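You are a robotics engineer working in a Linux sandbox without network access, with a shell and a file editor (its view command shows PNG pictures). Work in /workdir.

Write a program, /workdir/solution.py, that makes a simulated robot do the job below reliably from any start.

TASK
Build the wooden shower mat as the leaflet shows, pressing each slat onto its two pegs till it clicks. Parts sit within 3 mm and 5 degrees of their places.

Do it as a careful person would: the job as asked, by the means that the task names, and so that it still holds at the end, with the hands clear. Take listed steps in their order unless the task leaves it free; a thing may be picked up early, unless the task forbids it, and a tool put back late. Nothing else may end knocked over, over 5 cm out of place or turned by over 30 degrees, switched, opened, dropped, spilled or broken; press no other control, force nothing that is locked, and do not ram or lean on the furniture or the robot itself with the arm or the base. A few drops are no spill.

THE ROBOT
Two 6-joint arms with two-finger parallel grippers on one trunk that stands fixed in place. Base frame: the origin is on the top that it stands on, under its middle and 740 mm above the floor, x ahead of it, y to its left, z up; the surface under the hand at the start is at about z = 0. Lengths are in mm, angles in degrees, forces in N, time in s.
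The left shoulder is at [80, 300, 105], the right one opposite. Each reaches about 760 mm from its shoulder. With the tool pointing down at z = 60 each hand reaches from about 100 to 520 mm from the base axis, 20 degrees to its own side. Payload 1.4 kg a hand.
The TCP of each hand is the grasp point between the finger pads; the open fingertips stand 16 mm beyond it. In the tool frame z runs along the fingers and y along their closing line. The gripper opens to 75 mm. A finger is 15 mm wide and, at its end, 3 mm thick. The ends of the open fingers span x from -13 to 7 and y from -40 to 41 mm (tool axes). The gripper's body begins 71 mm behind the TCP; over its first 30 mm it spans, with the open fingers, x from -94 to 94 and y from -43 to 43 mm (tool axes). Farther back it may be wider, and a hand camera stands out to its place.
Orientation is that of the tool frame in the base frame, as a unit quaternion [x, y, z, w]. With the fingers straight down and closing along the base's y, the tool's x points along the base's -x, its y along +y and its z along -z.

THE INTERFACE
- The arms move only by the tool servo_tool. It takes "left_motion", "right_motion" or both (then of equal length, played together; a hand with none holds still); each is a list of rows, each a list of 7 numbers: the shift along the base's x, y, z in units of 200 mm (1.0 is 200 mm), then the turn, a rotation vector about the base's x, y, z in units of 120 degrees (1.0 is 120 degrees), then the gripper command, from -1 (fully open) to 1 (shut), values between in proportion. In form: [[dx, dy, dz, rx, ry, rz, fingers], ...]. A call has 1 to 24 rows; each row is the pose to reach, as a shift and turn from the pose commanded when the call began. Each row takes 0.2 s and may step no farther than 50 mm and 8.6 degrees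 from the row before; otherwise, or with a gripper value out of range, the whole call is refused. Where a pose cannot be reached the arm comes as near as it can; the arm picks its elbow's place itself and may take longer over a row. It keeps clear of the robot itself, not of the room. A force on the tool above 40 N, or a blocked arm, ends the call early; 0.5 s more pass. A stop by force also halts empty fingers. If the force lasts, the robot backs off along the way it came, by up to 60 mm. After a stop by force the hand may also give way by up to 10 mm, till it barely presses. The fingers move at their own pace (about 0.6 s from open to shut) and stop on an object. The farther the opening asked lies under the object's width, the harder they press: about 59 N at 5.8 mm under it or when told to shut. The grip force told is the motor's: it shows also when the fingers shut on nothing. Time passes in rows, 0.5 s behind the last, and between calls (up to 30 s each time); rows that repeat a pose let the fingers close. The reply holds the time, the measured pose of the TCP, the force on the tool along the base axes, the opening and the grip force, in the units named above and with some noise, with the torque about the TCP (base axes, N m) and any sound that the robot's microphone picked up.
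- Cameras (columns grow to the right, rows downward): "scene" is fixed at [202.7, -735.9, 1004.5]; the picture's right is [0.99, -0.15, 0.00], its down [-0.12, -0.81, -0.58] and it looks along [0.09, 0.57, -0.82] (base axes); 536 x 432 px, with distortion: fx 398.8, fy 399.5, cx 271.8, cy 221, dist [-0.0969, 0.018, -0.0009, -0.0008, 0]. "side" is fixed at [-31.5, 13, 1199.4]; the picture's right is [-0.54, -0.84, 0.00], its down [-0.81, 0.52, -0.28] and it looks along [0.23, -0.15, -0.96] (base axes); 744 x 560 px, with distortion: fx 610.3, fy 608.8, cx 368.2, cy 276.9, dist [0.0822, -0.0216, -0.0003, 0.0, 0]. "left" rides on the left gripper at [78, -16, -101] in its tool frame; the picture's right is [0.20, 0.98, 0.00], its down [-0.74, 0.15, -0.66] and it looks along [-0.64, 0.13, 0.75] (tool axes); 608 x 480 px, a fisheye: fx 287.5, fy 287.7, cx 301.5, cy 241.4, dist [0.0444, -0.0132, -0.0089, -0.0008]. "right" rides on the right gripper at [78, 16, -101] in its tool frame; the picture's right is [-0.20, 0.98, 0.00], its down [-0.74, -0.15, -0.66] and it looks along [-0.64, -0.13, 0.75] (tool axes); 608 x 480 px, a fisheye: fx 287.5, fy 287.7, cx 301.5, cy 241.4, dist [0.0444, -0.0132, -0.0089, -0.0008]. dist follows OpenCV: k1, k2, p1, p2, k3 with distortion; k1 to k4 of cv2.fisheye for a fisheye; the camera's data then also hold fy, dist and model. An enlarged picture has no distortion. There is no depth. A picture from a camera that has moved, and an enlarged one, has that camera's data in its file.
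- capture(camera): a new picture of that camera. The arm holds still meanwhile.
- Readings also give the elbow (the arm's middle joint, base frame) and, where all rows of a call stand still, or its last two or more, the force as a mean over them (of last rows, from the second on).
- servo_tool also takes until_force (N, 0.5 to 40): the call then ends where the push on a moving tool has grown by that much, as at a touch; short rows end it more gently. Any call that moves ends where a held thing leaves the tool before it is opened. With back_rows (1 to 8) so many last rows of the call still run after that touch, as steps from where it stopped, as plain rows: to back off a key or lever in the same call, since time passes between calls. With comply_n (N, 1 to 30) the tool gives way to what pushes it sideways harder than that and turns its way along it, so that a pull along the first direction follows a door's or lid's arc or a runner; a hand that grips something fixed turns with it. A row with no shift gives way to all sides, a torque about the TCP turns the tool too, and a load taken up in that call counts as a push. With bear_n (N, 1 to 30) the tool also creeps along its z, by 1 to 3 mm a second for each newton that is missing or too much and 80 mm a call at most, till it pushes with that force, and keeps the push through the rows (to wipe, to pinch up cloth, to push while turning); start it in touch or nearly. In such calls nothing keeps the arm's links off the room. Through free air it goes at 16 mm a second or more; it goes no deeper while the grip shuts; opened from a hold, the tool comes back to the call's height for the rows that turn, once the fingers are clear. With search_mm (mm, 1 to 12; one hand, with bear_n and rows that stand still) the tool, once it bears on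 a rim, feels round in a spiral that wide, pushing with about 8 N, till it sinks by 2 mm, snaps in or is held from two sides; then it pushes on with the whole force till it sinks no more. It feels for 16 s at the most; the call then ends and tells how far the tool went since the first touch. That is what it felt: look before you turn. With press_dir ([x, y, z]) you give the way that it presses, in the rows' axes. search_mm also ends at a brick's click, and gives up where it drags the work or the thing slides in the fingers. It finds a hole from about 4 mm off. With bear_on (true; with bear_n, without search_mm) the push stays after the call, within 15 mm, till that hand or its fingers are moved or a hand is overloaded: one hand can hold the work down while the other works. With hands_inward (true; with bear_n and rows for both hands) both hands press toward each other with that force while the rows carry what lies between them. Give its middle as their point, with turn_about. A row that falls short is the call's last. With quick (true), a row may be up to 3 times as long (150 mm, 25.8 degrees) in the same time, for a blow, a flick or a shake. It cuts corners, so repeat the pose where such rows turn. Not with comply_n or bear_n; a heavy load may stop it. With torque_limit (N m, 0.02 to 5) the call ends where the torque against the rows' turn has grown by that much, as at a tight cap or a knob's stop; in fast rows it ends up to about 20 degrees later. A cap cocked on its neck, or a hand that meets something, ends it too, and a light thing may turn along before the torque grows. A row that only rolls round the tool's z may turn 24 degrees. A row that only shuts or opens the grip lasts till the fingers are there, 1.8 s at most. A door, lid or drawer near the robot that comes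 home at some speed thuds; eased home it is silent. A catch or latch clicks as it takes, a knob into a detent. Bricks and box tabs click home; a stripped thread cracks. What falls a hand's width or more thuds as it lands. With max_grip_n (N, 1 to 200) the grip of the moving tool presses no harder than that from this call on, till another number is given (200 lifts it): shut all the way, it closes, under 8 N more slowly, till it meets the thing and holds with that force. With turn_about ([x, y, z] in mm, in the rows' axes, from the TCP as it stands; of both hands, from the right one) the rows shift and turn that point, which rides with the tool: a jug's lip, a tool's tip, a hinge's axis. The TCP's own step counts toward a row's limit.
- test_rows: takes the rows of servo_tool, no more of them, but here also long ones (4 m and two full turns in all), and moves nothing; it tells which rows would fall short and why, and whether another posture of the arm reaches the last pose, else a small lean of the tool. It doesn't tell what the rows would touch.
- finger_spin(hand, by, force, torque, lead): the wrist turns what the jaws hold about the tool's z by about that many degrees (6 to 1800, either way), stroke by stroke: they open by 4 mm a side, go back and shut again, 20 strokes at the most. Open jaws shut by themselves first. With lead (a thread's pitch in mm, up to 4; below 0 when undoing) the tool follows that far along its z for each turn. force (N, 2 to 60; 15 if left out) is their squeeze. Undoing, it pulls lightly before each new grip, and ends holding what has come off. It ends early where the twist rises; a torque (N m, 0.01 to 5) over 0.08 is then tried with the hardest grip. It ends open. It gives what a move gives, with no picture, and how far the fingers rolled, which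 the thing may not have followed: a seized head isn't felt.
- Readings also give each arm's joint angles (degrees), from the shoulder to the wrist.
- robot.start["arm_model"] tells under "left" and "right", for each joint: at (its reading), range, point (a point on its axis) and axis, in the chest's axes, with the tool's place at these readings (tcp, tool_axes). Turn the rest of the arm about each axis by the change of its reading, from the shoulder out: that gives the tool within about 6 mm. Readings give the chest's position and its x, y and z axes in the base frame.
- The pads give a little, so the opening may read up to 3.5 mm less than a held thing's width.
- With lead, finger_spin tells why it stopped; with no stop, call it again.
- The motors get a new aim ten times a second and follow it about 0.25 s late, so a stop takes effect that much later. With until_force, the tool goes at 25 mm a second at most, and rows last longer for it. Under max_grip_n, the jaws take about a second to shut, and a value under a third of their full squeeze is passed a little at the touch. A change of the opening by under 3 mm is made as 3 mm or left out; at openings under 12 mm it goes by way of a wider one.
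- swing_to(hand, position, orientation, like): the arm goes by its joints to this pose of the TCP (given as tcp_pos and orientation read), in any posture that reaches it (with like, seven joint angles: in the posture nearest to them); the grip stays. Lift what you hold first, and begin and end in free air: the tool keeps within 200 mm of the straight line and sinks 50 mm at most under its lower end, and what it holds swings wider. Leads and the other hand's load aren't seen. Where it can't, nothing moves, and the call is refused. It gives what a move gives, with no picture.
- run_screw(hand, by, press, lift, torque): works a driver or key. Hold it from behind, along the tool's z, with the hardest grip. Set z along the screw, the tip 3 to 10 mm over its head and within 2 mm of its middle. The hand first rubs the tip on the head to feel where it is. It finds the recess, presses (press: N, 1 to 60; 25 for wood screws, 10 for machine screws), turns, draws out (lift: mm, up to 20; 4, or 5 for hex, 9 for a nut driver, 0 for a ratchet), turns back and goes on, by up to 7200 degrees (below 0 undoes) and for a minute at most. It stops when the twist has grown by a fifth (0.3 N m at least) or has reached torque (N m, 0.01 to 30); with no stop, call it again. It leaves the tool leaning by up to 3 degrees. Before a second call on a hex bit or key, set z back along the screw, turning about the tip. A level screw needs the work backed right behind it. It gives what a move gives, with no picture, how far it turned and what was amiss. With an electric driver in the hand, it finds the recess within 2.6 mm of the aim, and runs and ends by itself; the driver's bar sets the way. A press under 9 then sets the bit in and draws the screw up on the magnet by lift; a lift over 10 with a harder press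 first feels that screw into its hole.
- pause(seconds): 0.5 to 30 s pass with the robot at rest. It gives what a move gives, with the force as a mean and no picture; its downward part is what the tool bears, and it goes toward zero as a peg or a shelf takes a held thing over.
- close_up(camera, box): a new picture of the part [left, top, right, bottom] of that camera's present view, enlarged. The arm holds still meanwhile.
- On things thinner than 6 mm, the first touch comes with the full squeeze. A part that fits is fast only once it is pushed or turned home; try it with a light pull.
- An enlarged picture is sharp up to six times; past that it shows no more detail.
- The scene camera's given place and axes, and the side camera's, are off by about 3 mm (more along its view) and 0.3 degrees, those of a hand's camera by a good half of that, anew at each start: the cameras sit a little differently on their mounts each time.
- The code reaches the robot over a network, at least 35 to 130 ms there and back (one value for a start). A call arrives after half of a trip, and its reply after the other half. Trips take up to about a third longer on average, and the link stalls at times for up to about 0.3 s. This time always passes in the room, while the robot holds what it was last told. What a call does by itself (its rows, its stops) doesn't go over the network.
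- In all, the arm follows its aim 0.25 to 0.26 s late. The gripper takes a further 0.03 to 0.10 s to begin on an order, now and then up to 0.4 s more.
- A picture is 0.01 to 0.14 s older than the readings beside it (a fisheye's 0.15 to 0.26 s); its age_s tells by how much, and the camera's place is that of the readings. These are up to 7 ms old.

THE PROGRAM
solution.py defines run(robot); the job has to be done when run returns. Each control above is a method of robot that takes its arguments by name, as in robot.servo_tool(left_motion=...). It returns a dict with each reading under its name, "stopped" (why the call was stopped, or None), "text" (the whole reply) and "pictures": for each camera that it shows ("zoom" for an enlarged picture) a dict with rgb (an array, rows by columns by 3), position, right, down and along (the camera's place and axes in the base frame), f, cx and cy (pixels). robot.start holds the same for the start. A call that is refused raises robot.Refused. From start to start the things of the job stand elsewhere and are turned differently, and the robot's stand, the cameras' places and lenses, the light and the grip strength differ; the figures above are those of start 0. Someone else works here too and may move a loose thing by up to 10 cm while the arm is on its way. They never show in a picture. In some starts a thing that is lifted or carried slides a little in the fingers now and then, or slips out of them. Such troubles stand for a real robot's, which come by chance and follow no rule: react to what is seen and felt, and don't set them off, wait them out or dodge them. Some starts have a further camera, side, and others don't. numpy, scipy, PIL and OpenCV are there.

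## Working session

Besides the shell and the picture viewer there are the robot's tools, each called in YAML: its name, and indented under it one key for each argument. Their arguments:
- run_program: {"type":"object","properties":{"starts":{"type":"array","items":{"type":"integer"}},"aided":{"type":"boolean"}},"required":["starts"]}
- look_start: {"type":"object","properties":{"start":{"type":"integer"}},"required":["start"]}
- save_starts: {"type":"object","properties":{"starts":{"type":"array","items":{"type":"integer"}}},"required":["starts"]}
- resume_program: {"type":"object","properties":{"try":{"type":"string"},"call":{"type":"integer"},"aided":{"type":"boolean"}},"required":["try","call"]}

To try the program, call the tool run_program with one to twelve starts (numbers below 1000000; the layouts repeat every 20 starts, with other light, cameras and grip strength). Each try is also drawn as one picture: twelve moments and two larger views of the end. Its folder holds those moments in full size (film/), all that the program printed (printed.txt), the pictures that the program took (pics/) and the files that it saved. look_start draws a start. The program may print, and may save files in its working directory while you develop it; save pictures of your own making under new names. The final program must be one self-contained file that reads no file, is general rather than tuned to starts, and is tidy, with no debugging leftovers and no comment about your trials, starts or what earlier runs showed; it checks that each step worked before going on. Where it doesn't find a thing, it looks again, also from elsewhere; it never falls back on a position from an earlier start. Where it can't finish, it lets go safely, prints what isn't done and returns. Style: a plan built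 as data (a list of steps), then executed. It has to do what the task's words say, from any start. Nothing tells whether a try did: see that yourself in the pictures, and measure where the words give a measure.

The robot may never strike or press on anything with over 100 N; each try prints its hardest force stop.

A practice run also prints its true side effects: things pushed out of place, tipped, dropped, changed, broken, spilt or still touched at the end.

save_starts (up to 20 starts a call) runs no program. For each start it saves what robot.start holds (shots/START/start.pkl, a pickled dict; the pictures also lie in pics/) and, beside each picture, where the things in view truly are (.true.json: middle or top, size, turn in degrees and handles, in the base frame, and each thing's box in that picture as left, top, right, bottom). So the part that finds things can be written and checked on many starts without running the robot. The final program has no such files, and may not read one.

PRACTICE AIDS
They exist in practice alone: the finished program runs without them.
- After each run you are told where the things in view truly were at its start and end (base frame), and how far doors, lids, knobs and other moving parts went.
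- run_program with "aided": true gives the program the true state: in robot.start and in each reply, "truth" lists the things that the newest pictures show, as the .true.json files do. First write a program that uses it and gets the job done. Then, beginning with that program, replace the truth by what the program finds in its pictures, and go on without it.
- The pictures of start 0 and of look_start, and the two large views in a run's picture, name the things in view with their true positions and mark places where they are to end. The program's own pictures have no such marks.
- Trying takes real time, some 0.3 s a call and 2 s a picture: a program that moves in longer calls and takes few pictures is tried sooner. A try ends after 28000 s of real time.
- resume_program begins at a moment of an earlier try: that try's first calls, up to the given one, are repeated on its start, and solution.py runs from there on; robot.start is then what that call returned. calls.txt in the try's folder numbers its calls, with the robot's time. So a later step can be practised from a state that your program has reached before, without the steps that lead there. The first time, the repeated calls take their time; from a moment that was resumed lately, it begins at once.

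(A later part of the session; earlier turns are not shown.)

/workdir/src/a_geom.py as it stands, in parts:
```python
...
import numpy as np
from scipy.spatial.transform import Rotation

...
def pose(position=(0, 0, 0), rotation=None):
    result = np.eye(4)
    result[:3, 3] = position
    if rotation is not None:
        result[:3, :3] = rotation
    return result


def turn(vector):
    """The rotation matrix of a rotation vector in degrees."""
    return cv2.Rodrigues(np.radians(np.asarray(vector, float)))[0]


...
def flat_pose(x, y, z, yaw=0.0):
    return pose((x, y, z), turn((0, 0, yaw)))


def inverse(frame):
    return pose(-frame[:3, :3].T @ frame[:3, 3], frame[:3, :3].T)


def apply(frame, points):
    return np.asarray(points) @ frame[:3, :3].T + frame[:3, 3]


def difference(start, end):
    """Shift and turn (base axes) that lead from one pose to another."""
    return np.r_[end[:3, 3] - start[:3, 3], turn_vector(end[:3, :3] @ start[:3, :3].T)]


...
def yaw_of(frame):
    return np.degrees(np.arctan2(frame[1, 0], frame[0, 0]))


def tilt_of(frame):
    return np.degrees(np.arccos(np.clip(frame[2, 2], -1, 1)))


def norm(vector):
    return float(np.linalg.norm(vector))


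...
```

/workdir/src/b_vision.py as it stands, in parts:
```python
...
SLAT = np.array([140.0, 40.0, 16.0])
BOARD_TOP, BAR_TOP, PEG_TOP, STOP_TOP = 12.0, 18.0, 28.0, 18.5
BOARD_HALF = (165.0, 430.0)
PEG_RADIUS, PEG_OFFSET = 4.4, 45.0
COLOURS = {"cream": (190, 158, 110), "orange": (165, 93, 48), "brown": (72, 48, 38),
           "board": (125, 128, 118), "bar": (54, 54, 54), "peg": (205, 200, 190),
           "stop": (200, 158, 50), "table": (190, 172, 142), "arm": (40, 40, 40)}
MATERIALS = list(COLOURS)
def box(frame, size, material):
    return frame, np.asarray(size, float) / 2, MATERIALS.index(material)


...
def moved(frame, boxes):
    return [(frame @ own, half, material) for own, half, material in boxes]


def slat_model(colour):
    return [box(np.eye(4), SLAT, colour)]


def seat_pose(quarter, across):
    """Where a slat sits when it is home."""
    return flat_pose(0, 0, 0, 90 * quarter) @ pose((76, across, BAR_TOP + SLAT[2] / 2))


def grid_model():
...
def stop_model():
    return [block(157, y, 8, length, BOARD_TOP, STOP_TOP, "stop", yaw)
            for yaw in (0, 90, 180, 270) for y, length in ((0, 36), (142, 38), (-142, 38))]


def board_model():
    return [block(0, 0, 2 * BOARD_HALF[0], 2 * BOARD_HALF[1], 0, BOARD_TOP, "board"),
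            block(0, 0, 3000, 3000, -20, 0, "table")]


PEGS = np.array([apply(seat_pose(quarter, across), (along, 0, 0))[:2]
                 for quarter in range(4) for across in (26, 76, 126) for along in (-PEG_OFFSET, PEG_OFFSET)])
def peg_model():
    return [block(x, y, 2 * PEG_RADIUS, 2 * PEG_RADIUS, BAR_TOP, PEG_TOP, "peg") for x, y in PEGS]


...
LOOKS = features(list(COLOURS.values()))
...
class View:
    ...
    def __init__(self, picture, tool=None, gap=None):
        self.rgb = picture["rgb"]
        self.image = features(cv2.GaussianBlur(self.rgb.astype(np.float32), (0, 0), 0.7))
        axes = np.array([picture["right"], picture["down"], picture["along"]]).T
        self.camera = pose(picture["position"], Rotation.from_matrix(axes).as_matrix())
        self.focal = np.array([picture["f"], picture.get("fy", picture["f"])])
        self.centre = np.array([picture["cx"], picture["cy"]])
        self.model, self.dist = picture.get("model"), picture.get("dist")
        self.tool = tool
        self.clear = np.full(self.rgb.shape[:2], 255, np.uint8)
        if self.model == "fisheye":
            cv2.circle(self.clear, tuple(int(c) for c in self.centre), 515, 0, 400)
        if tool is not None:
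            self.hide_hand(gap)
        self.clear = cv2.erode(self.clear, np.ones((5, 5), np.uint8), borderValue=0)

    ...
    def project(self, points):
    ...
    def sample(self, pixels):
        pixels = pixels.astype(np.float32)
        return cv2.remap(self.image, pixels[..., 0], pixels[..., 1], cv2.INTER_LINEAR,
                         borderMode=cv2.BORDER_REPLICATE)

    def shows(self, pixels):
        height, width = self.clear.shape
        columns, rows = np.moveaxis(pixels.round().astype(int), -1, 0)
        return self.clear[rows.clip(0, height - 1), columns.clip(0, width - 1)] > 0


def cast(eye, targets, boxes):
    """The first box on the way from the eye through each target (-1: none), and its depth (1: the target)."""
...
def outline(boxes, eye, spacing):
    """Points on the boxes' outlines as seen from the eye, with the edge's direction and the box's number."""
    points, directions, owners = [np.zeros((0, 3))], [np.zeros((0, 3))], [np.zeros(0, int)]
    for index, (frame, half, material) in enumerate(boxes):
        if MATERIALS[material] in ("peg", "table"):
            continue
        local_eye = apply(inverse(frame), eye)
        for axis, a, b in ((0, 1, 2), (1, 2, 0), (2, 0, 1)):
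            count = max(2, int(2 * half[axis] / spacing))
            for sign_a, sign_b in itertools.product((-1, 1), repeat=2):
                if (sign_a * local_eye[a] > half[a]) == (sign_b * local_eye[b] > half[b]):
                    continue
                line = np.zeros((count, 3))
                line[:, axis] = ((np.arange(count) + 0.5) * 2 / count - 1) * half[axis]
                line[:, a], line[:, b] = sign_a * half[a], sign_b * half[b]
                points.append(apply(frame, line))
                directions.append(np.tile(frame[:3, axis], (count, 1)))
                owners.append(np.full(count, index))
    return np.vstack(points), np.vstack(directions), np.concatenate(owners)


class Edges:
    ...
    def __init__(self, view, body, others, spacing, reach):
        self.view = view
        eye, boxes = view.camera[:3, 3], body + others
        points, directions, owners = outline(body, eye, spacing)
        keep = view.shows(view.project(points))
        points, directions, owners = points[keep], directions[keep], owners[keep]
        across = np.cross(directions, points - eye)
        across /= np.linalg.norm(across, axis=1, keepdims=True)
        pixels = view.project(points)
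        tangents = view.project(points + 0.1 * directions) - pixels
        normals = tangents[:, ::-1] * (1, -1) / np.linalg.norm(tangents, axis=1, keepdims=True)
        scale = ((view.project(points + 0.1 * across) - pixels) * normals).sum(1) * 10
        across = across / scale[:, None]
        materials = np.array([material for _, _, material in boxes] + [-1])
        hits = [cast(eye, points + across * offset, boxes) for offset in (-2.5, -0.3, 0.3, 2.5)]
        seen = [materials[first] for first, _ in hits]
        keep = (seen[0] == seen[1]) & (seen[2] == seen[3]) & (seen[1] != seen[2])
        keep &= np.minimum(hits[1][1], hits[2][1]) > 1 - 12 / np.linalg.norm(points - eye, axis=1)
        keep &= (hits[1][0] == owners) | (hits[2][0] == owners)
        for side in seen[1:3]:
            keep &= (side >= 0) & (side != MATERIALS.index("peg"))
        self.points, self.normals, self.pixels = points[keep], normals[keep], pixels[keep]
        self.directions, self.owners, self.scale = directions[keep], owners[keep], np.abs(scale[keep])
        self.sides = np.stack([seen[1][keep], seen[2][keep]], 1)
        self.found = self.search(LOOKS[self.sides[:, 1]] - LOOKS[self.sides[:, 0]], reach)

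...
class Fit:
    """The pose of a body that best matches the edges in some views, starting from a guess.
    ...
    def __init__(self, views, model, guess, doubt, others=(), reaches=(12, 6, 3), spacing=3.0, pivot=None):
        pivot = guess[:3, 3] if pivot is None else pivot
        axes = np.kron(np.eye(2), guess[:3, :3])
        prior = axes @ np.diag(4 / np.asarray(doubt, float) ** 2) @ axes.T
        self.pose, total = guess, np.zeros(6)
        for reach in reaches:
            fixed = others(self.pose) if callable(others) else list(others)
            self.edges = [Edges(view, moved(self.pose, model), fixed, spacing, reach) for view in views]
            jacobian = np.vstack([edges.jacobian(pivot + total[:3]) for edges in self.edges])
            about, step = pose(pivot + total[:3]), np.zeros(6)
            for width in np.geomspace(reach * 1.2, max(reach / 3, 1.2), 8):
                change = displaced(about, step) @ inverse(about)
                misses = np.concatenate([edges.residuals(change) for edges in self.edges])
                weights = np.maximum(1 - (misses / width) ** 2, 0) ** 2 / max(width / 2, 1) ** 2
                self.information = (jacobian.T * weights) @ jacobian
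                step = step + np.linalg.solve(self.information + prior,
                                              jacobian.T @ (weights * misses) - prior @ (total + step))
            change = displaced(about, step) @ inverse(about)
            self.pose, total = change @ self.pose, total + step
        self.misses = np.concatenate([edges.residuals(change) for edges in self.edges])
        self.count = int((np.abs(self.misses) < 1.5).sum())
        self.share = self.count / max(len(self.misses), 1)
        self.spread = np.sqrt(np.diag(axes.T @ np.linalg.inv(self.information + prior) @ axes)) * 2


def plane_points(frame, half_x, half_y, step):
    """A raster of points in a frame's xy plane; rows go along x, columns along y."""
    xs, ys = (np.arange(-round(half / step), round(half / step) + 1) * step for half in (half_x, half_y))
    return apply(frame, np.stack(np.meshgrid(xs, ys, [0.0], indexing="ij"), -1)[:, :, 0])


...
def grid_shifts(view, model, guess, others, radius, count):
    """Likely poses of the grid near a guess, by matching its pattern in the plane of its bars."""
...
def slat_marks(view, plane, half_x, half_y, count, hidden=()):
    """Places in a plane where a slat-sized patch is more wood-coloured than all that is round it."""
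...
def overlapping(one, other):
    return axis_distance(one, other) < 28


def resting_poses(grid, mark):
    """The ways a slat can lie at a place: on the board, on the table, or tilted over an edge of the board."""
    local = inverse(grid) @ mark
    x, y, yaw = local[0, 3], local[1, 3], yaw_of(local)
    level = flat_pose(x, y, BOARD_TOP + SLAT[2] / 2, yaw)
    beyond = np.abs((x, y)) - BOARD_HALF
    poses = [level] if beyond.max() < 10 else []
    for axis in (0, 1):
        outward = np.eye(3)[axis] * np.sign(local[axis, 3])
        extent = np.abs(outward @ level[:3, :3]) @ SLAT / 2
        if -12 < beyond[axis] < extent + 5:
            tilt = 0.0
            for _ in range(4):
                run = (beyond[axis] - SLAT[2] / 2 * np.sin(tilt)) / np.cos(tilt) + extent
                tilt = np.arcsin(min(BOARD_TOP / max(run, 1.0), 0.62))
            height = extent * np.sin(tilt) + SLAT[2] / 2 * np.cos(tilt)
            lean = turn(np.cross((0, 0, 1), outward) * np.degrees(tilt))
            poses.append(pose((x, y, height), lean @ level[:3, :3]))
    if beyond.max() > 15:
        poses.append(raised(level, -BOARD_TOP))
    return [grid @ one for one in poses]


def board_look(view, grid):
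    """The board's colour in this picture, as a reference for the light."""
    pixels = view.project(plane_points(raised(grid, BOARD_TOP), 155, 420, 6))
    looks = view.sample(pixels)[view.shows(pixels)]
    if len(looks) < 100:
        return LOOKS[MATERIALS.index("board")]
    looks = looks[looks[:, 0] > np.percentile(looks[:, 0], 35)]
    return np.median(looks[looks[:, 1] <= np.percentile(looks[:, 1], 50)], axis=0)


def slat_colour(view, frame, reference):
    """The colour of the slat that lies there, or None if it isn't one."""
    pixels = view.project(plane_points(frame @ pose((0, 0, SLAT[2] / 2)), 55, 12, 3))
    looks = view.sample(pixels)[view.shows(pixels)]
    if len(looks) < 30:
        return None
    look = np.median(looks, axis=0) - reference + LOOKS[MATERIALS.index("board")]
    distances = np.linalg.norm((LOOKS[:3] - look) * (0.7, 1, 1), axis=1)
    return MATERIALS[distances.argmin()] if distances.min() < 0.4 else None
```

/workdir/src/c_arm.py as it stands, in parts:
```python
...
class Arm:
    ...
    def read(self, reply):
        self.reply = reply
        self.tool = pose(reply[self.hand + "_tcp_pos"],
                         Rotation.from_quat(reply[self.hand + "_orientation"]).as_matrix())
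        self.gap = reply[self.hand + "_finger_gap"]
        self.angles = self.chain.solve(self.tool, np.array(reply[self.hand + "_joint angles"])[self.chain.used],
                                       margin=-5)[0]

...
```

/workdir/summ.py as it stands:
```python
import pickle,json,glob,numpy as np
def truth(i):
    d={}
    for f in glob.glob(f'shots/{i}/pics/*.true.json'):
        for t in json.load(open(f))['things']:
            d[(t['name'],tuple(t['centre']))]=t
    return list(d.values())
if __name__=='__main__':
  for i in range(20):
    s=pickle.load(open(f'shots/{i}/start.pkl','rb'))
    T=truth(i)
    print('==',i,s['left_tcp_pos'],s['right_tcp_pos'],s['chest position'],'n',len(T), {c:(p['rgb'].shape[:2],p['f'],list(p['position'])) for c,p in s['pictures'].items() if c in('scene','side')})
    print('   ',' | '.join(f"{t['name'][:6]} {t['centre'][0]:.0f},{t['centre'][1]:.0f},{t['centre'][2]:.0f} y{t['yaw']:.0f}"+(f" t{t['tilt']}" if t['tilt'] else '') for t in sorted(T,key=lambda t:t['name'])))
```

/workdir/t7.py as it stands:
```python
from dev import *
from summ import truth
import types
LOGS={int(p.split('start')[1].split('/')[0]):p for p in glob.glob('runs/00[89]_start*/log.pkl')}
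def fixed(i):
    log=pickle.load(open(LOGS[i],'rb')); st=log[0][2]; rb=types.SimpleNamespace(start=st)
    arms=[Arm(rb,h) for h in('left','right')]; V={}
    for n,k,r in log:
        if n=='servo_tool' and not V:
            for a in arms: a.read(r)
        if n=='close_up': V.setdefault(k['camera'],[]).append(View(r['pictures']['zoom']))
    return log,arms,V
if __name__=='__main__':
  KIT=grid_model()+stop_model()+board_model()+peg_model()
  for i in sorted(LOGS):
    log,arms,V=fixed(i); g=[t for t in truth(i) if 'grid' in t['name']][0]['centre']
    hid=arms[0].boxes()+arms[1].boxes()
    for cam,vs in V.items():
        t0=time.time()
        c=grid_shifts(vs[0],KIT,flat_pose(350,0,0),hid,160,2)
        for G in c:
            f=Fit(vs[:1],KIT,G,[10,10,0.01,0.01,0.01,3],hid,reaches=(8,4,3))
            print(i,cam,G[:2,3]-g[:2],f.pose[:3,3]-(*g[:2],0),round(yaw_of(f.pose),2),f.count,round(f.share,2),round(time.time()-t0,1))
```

```bash
cd /workdir; cat > src/d_bench.py <<'E'


# ---------------------------------------------------------------- what lies where

KIT = grid_model() + stop_model() + board_model() + peg_model()


class Slat:
    """A loose slat as it was last seen; evidence tells how well."""

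    def __init__(self, colour, frame, evidence):
        self.colour, self.pose, self.evidence = colour, frame, evidence

    def boxes(self):
        return moved(self.pose, slat_model(self.colour))


class Bench:
    """The grid on its board, the slats that are home on it, and the loose ones."""

    def __init__(self):
        self.grid = None
        self.seated = []        # (pose in the grid's frame, colour)
        self.loose = []

    def kit(self):
        return KIT + [one for seat, colour in self.seated for one in moved(seat, slat_model(colour))]

    def loose_boxes(self, without=None):
        return [one for slat in self.loose if slat is not without for one in slat.boxes()]

    def find_grid(self, view, hidden):
        """The grid's level pose as a fixed camera sees it, or None."""
        for yaw in sorted(range(-44, 45, 4), key=abs):
            for guess in grid_shifts(view, self.kit(), flat_pose(350, 0, 0, yaw), hidden, 180, 2):
                fit = Fit([view], self.kit(), guess, (10, 10, 0.01, 0.01, 0.01, 3), hidden, reaches=(8, 4, 3))
                if fit.share > 0.55 and fit.count > 150:
                    return fit.pose
        return None

    def register(self, views, guess, hidden):
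        """Put the pictures of one fixed camera where the grid shows that they were taken from."""
        fit = Fit(views, self.kit(), guess, (10, 10, 10, 0.6, 0.6, 1), hidden, reaches=(6, 3))
        for view in views:
            view.camera = self.grid @ inverse(fit.pose) @ view.camera

    def examine(self, view, guesses, doubt, others):
        """The slat that best explains the view near one of these poses, or None."""
        best, reference = None, board_look(view, self.grid)
        for guess in guesses:
            colour = slat_colour(view, guess, reference)
            if colour is None:
                continue
            fit = Fit([view], slat_model(colour), guess, doubt, others, reaches=(10, 5, 3), spacing=2.0)
            evidence = fit.count * fit.share ** 2
            if (fit.share > 0.55 and fit.count > 50 and slat_colour(view, fit.pose, reference) == colour
                    and (best is None or evidence > best.evidence)):
                best = Slat(colour, fit.pose, evidence)
        return best

    def slats_in(self, view, centre, half_x, half_y, hidden):
        """The loose slats that a view shows round a place."""
        plane = pose((*centre[:2], BOARD_TOP + 12), self.grid[:3, :3])
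        fixed = moved(self.grid, self.kit()) + hidden
        seated = moved(self.grid, self.kit()[len(KIT):])
        marks = slat_marks(view, plane, half_x, half_y, 10, hidden + seated)
        found = []
        for mark in marks:
            others = fixed + [one for slat in found for one in slat.boxes()]
            slat = self.examine(view, resting_poses(self.grid, mark), (8, 8, 1.5, 2, 1.5, 6), others)
            if slat and not any(overlapping(slat.pose, other.pose) for other in found):
                found.append(slat)
        return found
E
cat > t8.py <<'E'
from t7 import *
def match(s,T,g):
    t=min(T,key=lambda t:norm(np.array(t['centre'][:2])-s.pose[:2,3])); d=s.pose[:3,3]-t['centre']
    return t,d,(yaw_of(s.pose)-t['yaw']+90)%180-90,tilt_of(s.pose)-t['tilt']
if __name__=='__main__':
  for i in [int(a) for a in sys.argv[1:]] or sorted(LOGS):
    log,arms,V=fixed(i); g=[t for t in truth(i) if 'grid' in t['name']][0]['centre']; T=[t for t in truth(i) if 'slat' in t['name']]
    hid=arms[0].boxes()+arms[1].boxes(); B=Bench(); B.grid=flat_pose(*g[:2],0); ims=[]
    for cam,vs in V.items():
        t0=time.time()
        G=B.find_grid(vs[0],hid); B.register(vs,G,hid); seen=set(); out=[]
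        for v,side in ((vs[1],1),(vs[2],-1)):
            F=B.slats_in(v,apply(B.grid,(0,side*330,0)),230,190,hid)
            im=v.rgb[:,:,::-1].copy()
            for s in F:
                t,d,dy,dt=match(s,T,g); seen.add(tuple(t['centre']))
                if norm(d)>4 or abs(dy)>2 or abs(dt)>5 or s.colour not in t['name']: out.append(f"   off {s.colour} {t['name']} {t['centre']} t{t['tilt']} d{d.round(0)} yaw{dy:.0f} tilt{dt:.0f} ev{s.evidence:.0f}")
                cv2.polylines(im,[v.project(apply(s.pose,[(-70,-20,8),(70,-20,8),(70,20,8),(-70,20,8)])).round().astype(np.int32)],True,(0,255,0),1)
            ims.append(cv2.resize(im,(744,564)))
        print(i,cam,len(seen),'missing',[(t['name'][:3],t['centre'],t['tilt']) for t in T if tuple(t['centre']) not in seen],round(time.time()-t0,1)); 
        for o in out: print(o)
    cv2.imwrite(f'v/s{i}.png',np.vstack([np.hstack(ims[:2]),np.hstack(ims[2:])]))
E
python t8.py
```

```text
0 scene 11 missing [('bro', [213.0, -481.0, 18.0], 36)] 1.5
   off orange orange slat [519.0, -506.0, 14.0] t19 d[ 1. -1.  2.] yaw-0 tilt-9 ev132
0 side 11 missing [('bro', [213.0, -481.0, 18.0], 36)] 1.6
   off cream cream slat [460.0, 378.0, 20.0] t0 d[-5. -2.  3.] yaw1 tilt17 ev92
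   off orange orange slat [519.0, -506.0, 14.0] t19 d[ 1.  1. -6.] yaw0 tilt-19 ev45
1 scene 12 missing [] 1.5
   off cream cream slat [510.0, 439.0, 19.0] t13 d[1. 1. 1.] yaw-1 tilt-13 ev126
   off cream cream slat [230.0, -291.0, 20.0] t0 d[3. 5. 1.] yaw-4 tilt2 ev42
1 side 2 missing [('cre', [290.0, 220.0, 20.0], 0), ('cre', [230.0, -291.0, 20.0], 0), ('cre', [510.0, 439.0, 19.0], 13), ('cre', [453.0, -210.0, 20.0], 0), ('ora', [212.0, 437.0, 20.0], 16), ('ora', [243.0, -208.0, 20.0], 0), ('ora', [487.0, 330.0, 20.0], 0), ('bro', [243.0, -391.0, 20.0], 0), ('bro', [453.0, 220.0, 20.0], 0), ('bro', [518.0, -284.0, 20.0], 0)] 1.1
   off brown brown slat [290.0, 296.0, 20.0] t0 d[-28.   0.  -0.] yaw6 tilt3 ev55
2 scene 7 missing [('cre', [349.0, -392.0, 20.0], 0), ('cre', [453.0, -210.0, 20.0], 0), ('ora', [290.0, -210.0, 20.0], 0), ('bro', [227.0, -424.0, 20.0], 0), ('bro', [453.0, -286.0, 20.0], 0)] 1.3
2 side 12 missing [] 1.6
5 scene 10 missing [('cre', [240.0, -336.0, 20.0], 0), ('ora', [240.0, -260.0, 20.0], 0)] 1.4
5 side 12 missing [] 1.7
   off cream cream slat [403.0, -260.0, 20.0] t0 d[133.  69.  -5.] yaw-19 tilt5 ev31
   off cream cream slat [240.0, -336.0, 20.0] t0 d[-108.  -26.   -6.] yaw90 tilt16 ev24
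6 scene 4 missing [('cre', [240.0, 170.0, 20.0], 0), ('cre', [240.0, -336.0, 20.0], 0), ('cre', [403.0, -260.0, 20.0], 0), ('ora', [234.0, -234.0, 20.0], 0), ('ora', [403.0, 246.0, 20.0], 0), ('bro', [216.0, -481.0, 19.0], 12), ('bro', [403.0, 170.0, 20.0], 0), ('bro', [403.0, -336.0, 20.0], 0)] 1.4
   off brown brown slat [240.0, 246.0, 20.0] t0 d[-14.   0.  -0.] yaw2 tilt3 ev63
   off cream cream slat [476.0, 361.0, 20.0] t0 d[ 9. 10.  0.] yaw3 tilt12 ev52
6 side 12 missing [] 1.7
   off cream cream slat [476.0, 361.0, 20.0] t0 d[-4. -6.  3.] yaw-1 tilt13 ev95
9 scene 10 missing [('ora', [255.0, 440.0, 19.0], 12), ('bro', [195.0, 251.0, 19.0], 8)] 1.4
   off cream cream slat [457.0, 448.0, 17.0] t15 d[ 4. -1. -9.] yaw2 tilt-14 ev101
9 side 12 missing [] 1.6
10 scene 10 missing [('cre', [282.0, 96.0, 20.0], 0), ('cre', [483.0, 342.0, 19.0], 11)] 1.4
   off brown brown slat [246.0, -534.0, 19.0] t11 d[-0. -1.  1.] yaw-1 tilt-9 ev132
10 side 12 missing [] 1.5
   off orange orange slat [305.0, 331.0, 20.0] t0 d[-1.  0.  1.] yaw-4 tilt12 ev140
   off cream cream slat [483.0, 342.0, 19.0] t11 d[-1. -1.  1.] yaw4 tilt-11 ev60
11 scene 10 missing [('cre', [453.0, -110.0, 20.0], 0), ('ora', [236.0, 541.0, 17.0], 32)] 1.5
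   off brown brown slat [453.0, -186.0, 20.0] t0 d[ 0. -0. -0.] yaw-1 tilt5 ev196
11 side 12 missing [] 1.6
   off orange orange slat [236.0, 541.0, 17.0] t32 d[-1. -0.  3.] yaw-0 tilt-30 ev67
12 scene 9 missing [('cre', [240.0, -286.0, 20.0], 0), ('ora', [240.0, -210.0, 20.0], 0), ('bro', [288.0, -408.0, 20.0], 0)] 1.4
   off brown brown slat [389.0, 444.0, 17.0] t28 d[ 2.  2. -4.] yaw1 tilt2 ev187
   off cream orange slat [237.0, 401.0, 20.0] t0 d[-107.  -78.  -12.] yaw-7 tilt0 ev27
   off cream cream slat [403.0, -210.0, 20.0] t0 d[112.  65. -12.] yaw23 tilt0 ev32
12 side 12 missing [] 1.4
17 scene 9 missing [('cre', [290.0, 220.0, 20.0], 0), ('ora', [245.0, 448.0, 16.0], 18), ('bro', [286.0, 345.0, 20.0], 0)] 1.4
   off orange orange slat [453.0, 296.0, 20.0] t0 d[22. -1. -0.] yaw-2 tilt0 ev27
   off brown brown slat [453.0, 220.0, 20.0] t0 d[22.  0. -0.] yaw-1 tilt0 ev43
   off cream cream slat [489.0, 447.0, 18.0] t8 d[-1.  2. -0.] yaw3 tilt0 ev99
   off brown brown slat [230.0, -434.0, 19.0] t9 d[-1.  3.  1.] yaw3 tilt3 ev135
17 side 12 missing [] 1.6
   off orange orange slat [245.0, 448.0, 16.0] t18 d[16.  1. -0.] yaw-0 tilt4 ev53
18 scene 10 missing [('cre', [290.0, 220.0, 20.0], 0), ('ora', [201.0, 403.0, 19.0], 9)] 1.4
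   off brown brown slat [290.0, 296.0, 20.0] t0 d[-1.  2. -0.] yaw-2 tilt0 ev91
   off brown brown slat [407.0, -430.0, 18.0] t23 d[-4. 10.  5.] yaw-4 tilt15 ev86
18 side 12 missing [] 1.5
   off brown brown slat [407.0, -430.0, 18.0] t23 d[-0. -1. -0.] yaw-1 tilt6 ev195
   off cream cream slat [453.0, -210.0, 20.0] t0 d[141.  14. -12.] yaw-11 tilt0 ev22
```

View /workdir/v/s0.png

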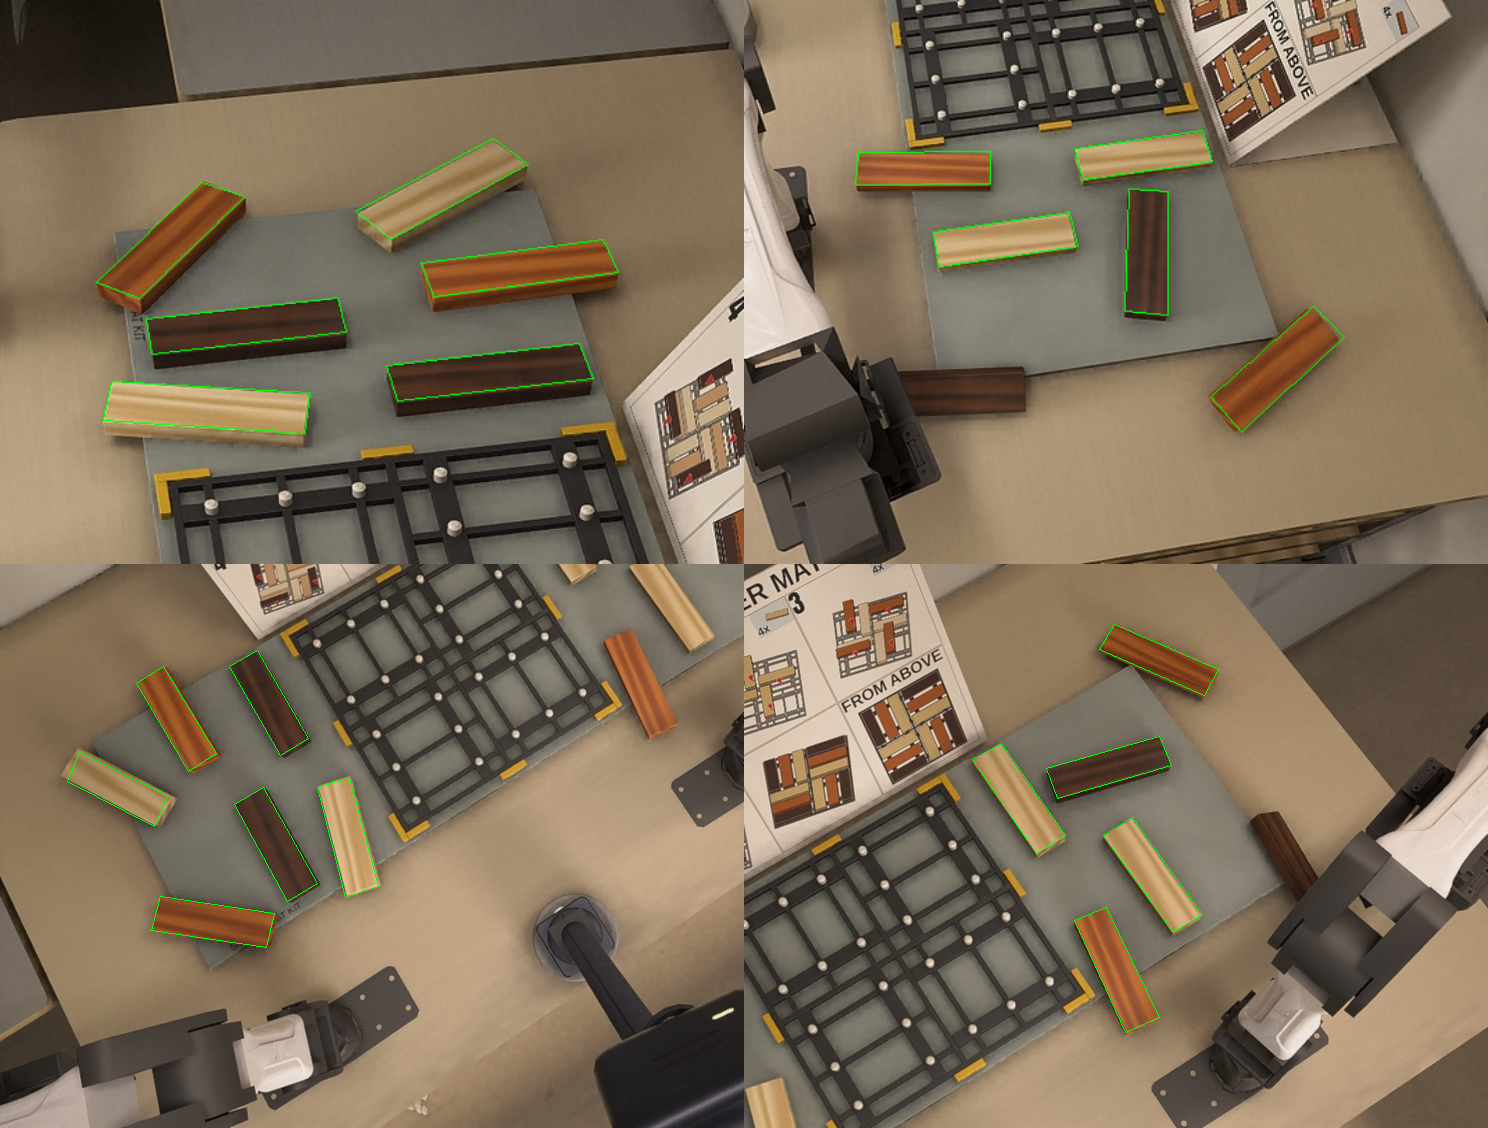

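View /workdir/v/s12.png

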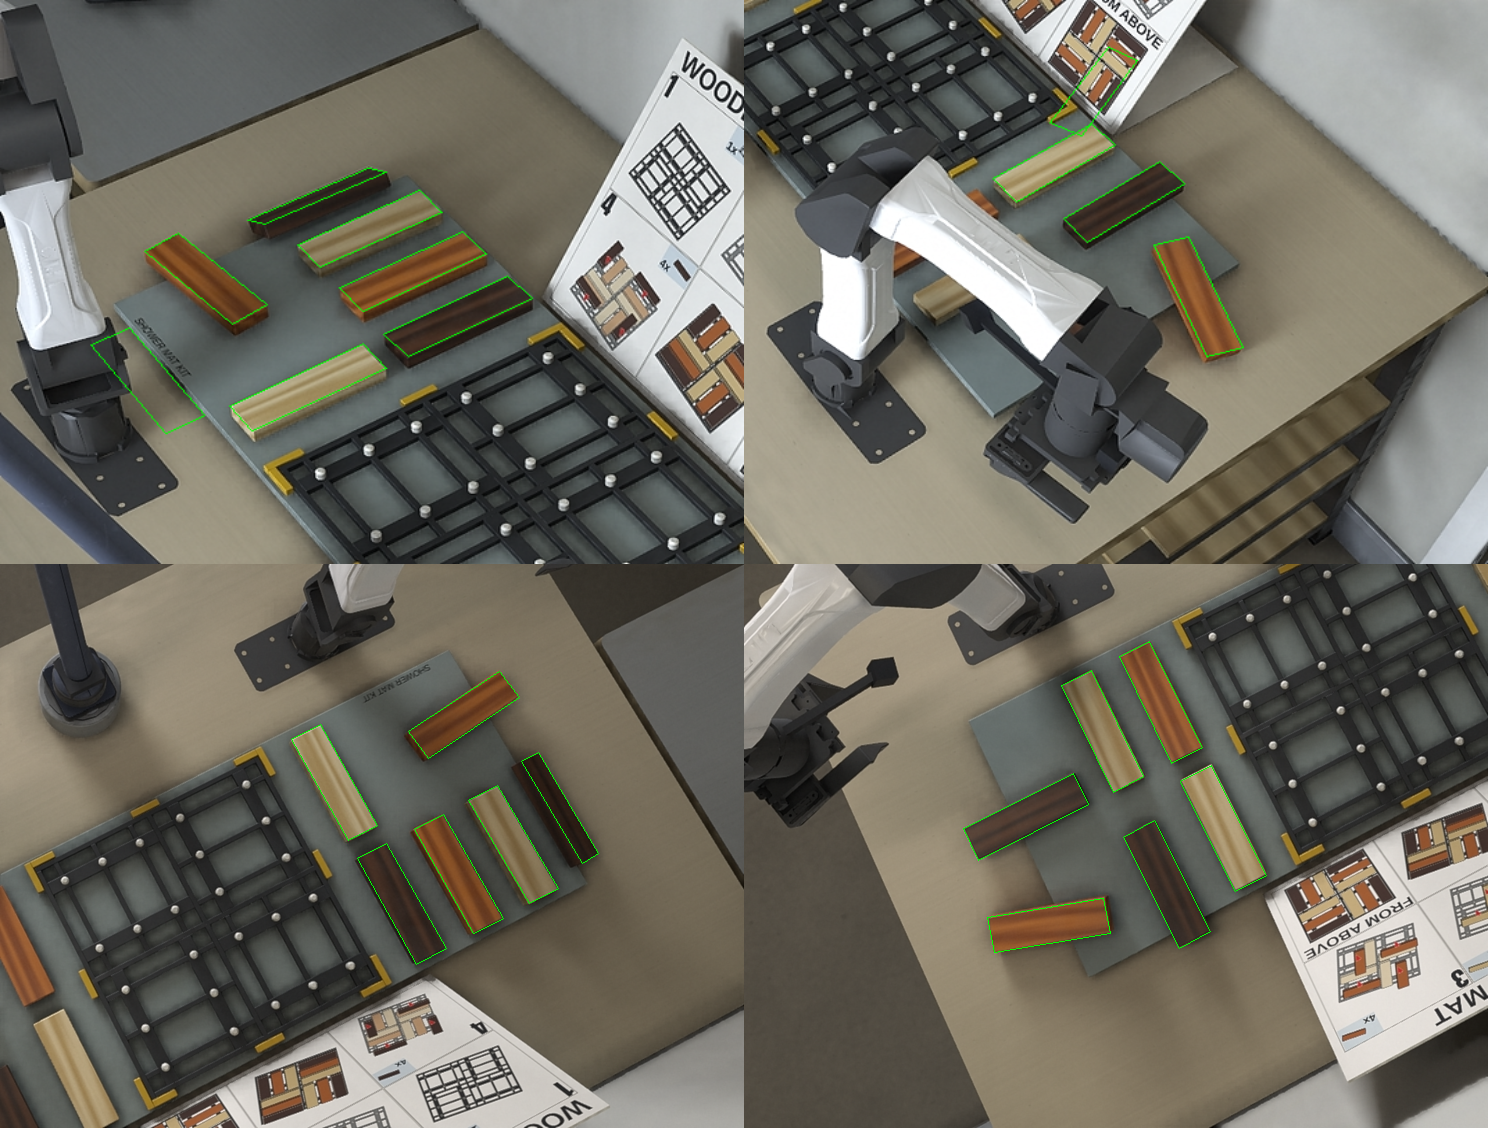

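```bash
cd /workdir; python - <<'E'
s=open('src/b_vision.py').read()
i=s.index('def resting_poses'); j=s.index('def board_look')
s=s[:i]+'''def heights(points, boxes):
    """The height of the highest box under each point."""
    eye = np.r_[points[:, :2].mean(0), 3000.0]
    return eye[2] * (1 - np.minimum(cast(eye, points * (1, 1, 0) + (0, 0, BOARD_TOP), boxes)[1], 1.1)
                     * (1 - BOARD_TOP / eye[2]))


def resting_poses(mark, supports):
    """The ways a slat can lie on these supports at a place that is known to a few mm, likeliest first."""
    level = flat_pose(*mark[:2, 3], 0, yaw_of(mark))
    underside = plane_points(pose((0, 0, -SLAT[2] / 2)), 70, 20, 2.0).reshape(-1, 3)
    supports = [one for one in supports if norm(one[0][:2, 3] - mark[:2, 3]) < norm(one[1]) + 75]
    poses = []
    for probe in apply(level, [(0, 0, 0), (0, 5, 0), (0, -5, 0), (8, 0, 0), (-8, 0, 0)]):
        frame = level
        for _ in range(3):
            points = apply(frame, underside)
            points[:, 2] = heights(points, supports).round(1)
            planes = ConvexHull(np.vstack([points, probe - (0, 0, 50)]), qhull_options="QJ").equations
            planes = planes[planes[:, 2] > 0.75]
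            plane = planes[np.argmin(-(planes[:, :2] @ probe[:2] + planes[:, 3]) / planes[:, 2])]
            along = np.cross(np.cross((0, 0, 1), level[:3, 0]), plane[:3])
            along /= norm(along)
            height = (SLAT[2] / 2 - plane[:2] @ level[:2, 3] - plane[3]) / plane[2]
            frame = pose((*level[:2, 3], height), np.array([along, np.cross(plane[:3], along), plane[:3]]).T)
            if tilt_of(frame) < 12:
                break
        if all(norm(difference(frame, other)) > 3 for other in poses):
            poses.append(frame)
    return poses


'''+s[j:]
s=s.replace('''PEGS = np.array''','''def leaflet_model():
    """The room behind the grid that is left to the leaflet, which leans back there."""
    return [box(pose((270, 0, 133), turn((0, -54, 0))), (326, 2 * LEAFLET_HALF, 4), "other")]


PEGS = np.array''').replace('"arm": (40, 40, 40)','"other": (40, 40, 40)').replace('BOARD_HALF = (165.0, 430.0)','BOARD_HALF = (165.0, 430.0)\nLEAFLET_HALF = 250.0')
s=s.replace('''            keep &= (side >= 0) & (side != MATERIALS.index("peg"))''','''            keep &= (side >= 0) & (side != MATERIALS.index("peg")) & (side != MATERIALS.index("other"))''')
s=s.replace('if MATERIALS[material] in ("peg", "table"):','if MATERIALS[material] in ("peg", "table", "other"):')
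s=s.replace('BOARD_TOP, BAR_TOP, PEG_TOP, STOP_TOP = 12.0, 18.0, 28.0, 18.5','BOARD_TOP, BAR_TOP, PEG_TOP, STOP_TOP = 12.0, 18.0, 28.0, 18.5\nHOME_HEIGHT = 26.8      # of the middle of a slat that has clicked')
s=s.replace('pose((76, across, BAR_TOP + SLAT[2] / 2))','pose((76, across, HOME_HEIGHT))')
s=s.replace('''        self.spread =''','''        self.score = np.maximum(1 - (self.misses / 1.5) ** 2, 0).sum() * self.share
        self.spread =''')
i=s.index('def slat_colour')
s=s[:i]+'''def slat_colour(views, frame, hidden):
    """The colour of the slat that lies there, or None if it isn't one."""
    points = plane_points(frame @ pose((0, 0, SLAT[2] / 2)), 55, 12, 3).reshape(-1, 1, 3)
    looks = []
    for view in views:
        pixels = view.project(points)
        first, depth = cast(view.camera[:3, 3], points[:, 0], hidden)
        looks.append(view.sample(pixels)[view.shows(pixels) & (depth[:, None] > 1)] - view.cast)
    looks = np.vstack(looks)
    if len(looks) < 60:
        return None
    distances = np.linalg.norm((LOOKS - np.median(looks, axis=0)) * (0.5, 1, 1), axis=1)
    distances[[MATERIALS.index(name) for name in ("stop", "peg", "table")]] = np.inf
    return MATERIALS[distances.argmin()] if distances.argmin() < 3 and distances.min() < 0.4 else None
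'''
s=s.replace('''def board_look(view, grid):
    """The board's colour in this picture, as a reference for the light."""''','''def colour_cast(view, grid):
    """How the light and the camera shift colours in this picture, from the look of the board."""''').replace('''        return LOOKS[MATERIALS.index("board")]
''','''        return np.zeros(3)
''').replace('''    return np.median(looks[looks[:, 1] <= np.percentile(looks[:, 1], 50)], axis=0)''','''    return np.median(looks[looks[:, 1] <= np.percentile(looks[:, 1], 50)], axis=0) - LOOKS[MATERIALS.index("board")]''')
s=s.replace("        self.tool = tool\n        self.clear","        self.tool, self.cast = tool, np.zeros(3)\n        self.clear")
s=s.replace("        first, depth = cast(view.camera[:3, 3], points[:, 0], hidden)","        depth = cast(view.camera[:3, 3], points[:, 0], hidden)[1]").replace("view.cast","view.tint").replace("self.tool, self.cast","self.tool, self.tint").replace("colour_cast","tint_of")
open('src/b_vision.py','w').write(s)
s=open('src/a_geom.py').read().replace('from scipy.spatial.transform','from scipy.optimize import linear_sum_assignment\nfrom scipy.spatial import ConvexHull\nfrom scipy.spatial.transform'); open('src/a_geom.py','w').write(s)
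s=open('src/c_arm.py').read().replace('"arm")','"other")'); open('src/c_arm.py','w').write(s)
s=open('src/d_bench.py').read()
s=s.replace("+ peg_model()","+ peg_model() + leaflet_model()")
i=s.index('    def examine')
s=s[:i]+'''    def examine(self, views, mark, others):
        """The slat that best explains the views near a place, or None."""
        best = None
        for _ in range(2):
            for rank, guess in enumerate(resting_poses(mark, [one for one in others if MATERIALS[one[2]] != "other"])):
                colour = slat_colour(views, guess, others)
                if colour is None:
                    continue
                fit = Fit(views, slat_model(colour), guess, (8, 8, 1.5, 1.5 + tilt_of(guess) / 4, 1.5, 6), others,
                          reaches=(10, 5, 3), spacing=2.0)
                evidence = fit.score * (0.9 if rank else 1)
                if (fit.share > 0.55 and evidence > (best.evidence if best else 30)
                        and slat_colour(views, fit.pose, others) == colour):
                    best = Slat(colour, fit.pose, evidence)
            if best is None or norm(difference(mark, best.pose)[[0, 1, 5]]) < 2:
                break
            mark = best.pose
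        return best

    def slats_in(self, views, centre, half_x, half_y, hidden):
        """The loose slats that some views show round a place."""
        plane = pose((*centre[:2], BOARD_TOP + 12), self.grid[:3, :3])
        fixed = moved(self.grid, self.kit()) + hidden
        marks = []
        for view in views:
            view.tint = tint_of(view, self.grid)
            marks += enumerate(slat_marks(view, plane, half_x, half_y, 9,
                                          hidden + moved(self.grid, self.kit()[len(KIT) - 1:])))
        found = []
        for _, mark in sorted(marks, key=lambda ranked: ranked[0]):
            if not any(overlapping(mark, other.pose) for other in found):
                slat = self.examine(views, mark, fixed + [one for other in found for one in other.boxes()])
                if slat and not any(overlapping(slat.pose, other.pose) for other in found):
                    found.append(slat)
        return found
'''
open('src/d_bench.py','w').write(s)
E
cat > t8.py <<'E'
from t7 import *
def match(s,T,g):
    t=min(T,key=lambda t:norm(np.array(t['centre'][:2])-s.pose[:2,3])); d=s.pose[:3,3]-t['centre']
    return t,d,(yaw_of(s.pose)-t['yaw']+90)%180-90,tilt_of(s.pose)-t['tilt']
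def outl(v,F):
    im=v.rgb[:,:,::-1].copy()
    for s in F: cv2.polylines(im,[v.project(apply(s.pose,[(x,y,8) for x,y in [(-70,-20),(-23,-20),(23,-20),(70,-20),(70,20),(23,20),(-23,20),(-70,20)]])).round().astype(np.int32)],True,(0,255,0),1)
    return im
def report(tag,F,T,g,t0,miss=True):
    seen=set(); out=[]
    for s in F:
        t,d,dy,dt=match(s,T,g)
        if norm(d)<30: seen.add(tuple(t['centre']))
        if norm(d)>4 or abs(dy)>2 or abs(dt)>5 or s.colour not in t['name']: out.append(f"   off {s.colour} {t['name']} {t['centre']} t{t['tilt']} d{d.round(0)} yaw{dy:.0f} tilt{dt:.0f} ev{s.evidence:.0f}")
    print(tag,len(seen),'missing',[(t['name'][:3],*t['centre'][:2],t['tilt']) for t in T if tuple(t['centre']) not in seen] if miss else '','minev',round(min([s.evidence for s in F]+[999])),round(time.time()-t0,1))
    for o in out: print(o)
if __name__=='__main__':
  for i in [int(a) for a in sys.argv[1:]] or sorted(LOGS):
    log,arms,V=fixed(i); g=[t for t in truth(i) if 'grid' in t['name']][0]['centre']; T=[t for t in truth(i) if 'slat' in t['name']]
    hid=arms[0].boxes()+arms[1].boxes(); B=Bench(); B.grid=flat_pose(*g[:2],0); ims=[]
    for cam,vs in V.items():
        G=B.find_grid(vs[0],hid); B.register(vs,G,hid)
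    for cams in (['scene'],['scene','side']):
        t0=time.time(); F=[]
        for k,side in ((1,1),(2,-1)): F+=B.slats_in([V[c][k] for c in cams],apply(B.grid,(0,side*330,0)),230,190,hid)
        report(f'{i} {cams}',F,T,g,t0,len(cams)>1)
    ims=[cv2.resize(outl(V[c][k],F),(744,564)) for c in V for k in (1,2)]
    cv2.imwrite(f'v/s{i}.png',np.vstack([np.hstack(ims[:2]),np.hstack(ims[2:])]))
E
python t8.py
```

```text
0 ['scene'] 12 missing  minev 79 1.9
   off brown brown slat [213.0, -481.0, 18.0] t36 d[24. -4. -1.] yaw1 tilt-13 ev79
0 ['scene', 'side'] 12 missing [] minev 136 3.6
   off brown brown slat [213.0, -481.0, 18.0] t36 d[24. -4. -1.] yaw0 tilt3 ev136
1 ['scene'] 12 missing  minev 96 1.8
1 ['scene', 'side'] 11 missing [('cre', 230.0, -291.0, 0)] minev 95 3.5
   off brown brown slat [290.0, 296.0, 20.0] t0 d[-27.   0.  -0.] yaw-0 tilt2 ev144
2 ['scene'] 7 missing  minev 79 1.5
2 ['scene', 'side'] 12 missing [] minev 130 3.5
5 ['scene'] 10 missing  minev 103 1.7
   off brown brown slat [401.0, -488.0, 16.0] t19 d[ 1. -1. -1.] yaw0 tilt-8 ev170
5 ['scene', 'side'] 12 missing [] minev 221 3.4
6 ['scene'] 4 missing  minev 70 1.5
6 ['scene', 'side'] 12 missing [] minev 149 3.6
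9 ['scene'] 10 missing  minev 100 1.5
9 ['scene', 'side'] 12 missing [] minev 178 3.4
   off cream cream slat [457.0, 448.0, 17.0] t15 d[ 1. -1.  2.] yaw0 tilt-7 ev187
10 ['scene'] 10 missing  minev 100 1.7
10 ['scene', 'side'] 12 missing [] minev 181 3.7
11 ['scene'] 10 missing  minev 106 1.7
11 ['scene', 'side'] 12 missing [] minev 189 3.7
12 ['scene'] 9 missing  minev 161 1.9
12 ['scene', 'side'] 12 missing [] minev 114 4.2
17 ['scene'] 9 missing  minev 37 1.9
   off orange orange slat [453.0, 296.0, 20.0] t0 d[22. -1. -0.] yaw-2 tilt0 ev37
   off brown brown slat [453.0, 220.0, 20.0] t0 d[26.  1. -0.] yaw-0 tilt0 ev60
   off cream cream slat [489.0, 447.0, 18.0] t8 d[-2.  2.  0.] yaw3 tilt-0 ev79
   off brown brown slat [230.0, -434.0, 19.0] t9 d[ 3. 19.  1.] yaw-8 tilt-8 ev53
17 ['scene', 'side'] 12 missing [] minev 79 4.3
   off orange orange slat [453.0, 296.0, 20.0] t0 d[17.  0.  0.] yaw-0 tilt0 ev119
   off brown brown slat [453.0, 220.0, 20.0] t0 d[20.  0. -1.] yaw-0 tilt2 ev167
   off orange orange slat [245.0, 448.0, 16.0] t18 d[16.  1.  0.] yaw-0 tilt6 ev79
18 ['scene'] 10 missing  minev 78 2.2
   off brown brown slat [407.0, -430.0, 18.0] t23 d[-1.  0.  1.] yaw-2 tilt1 ev184
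18 ['scene', 'side'] 12 missing [] minev 160 5.4
```

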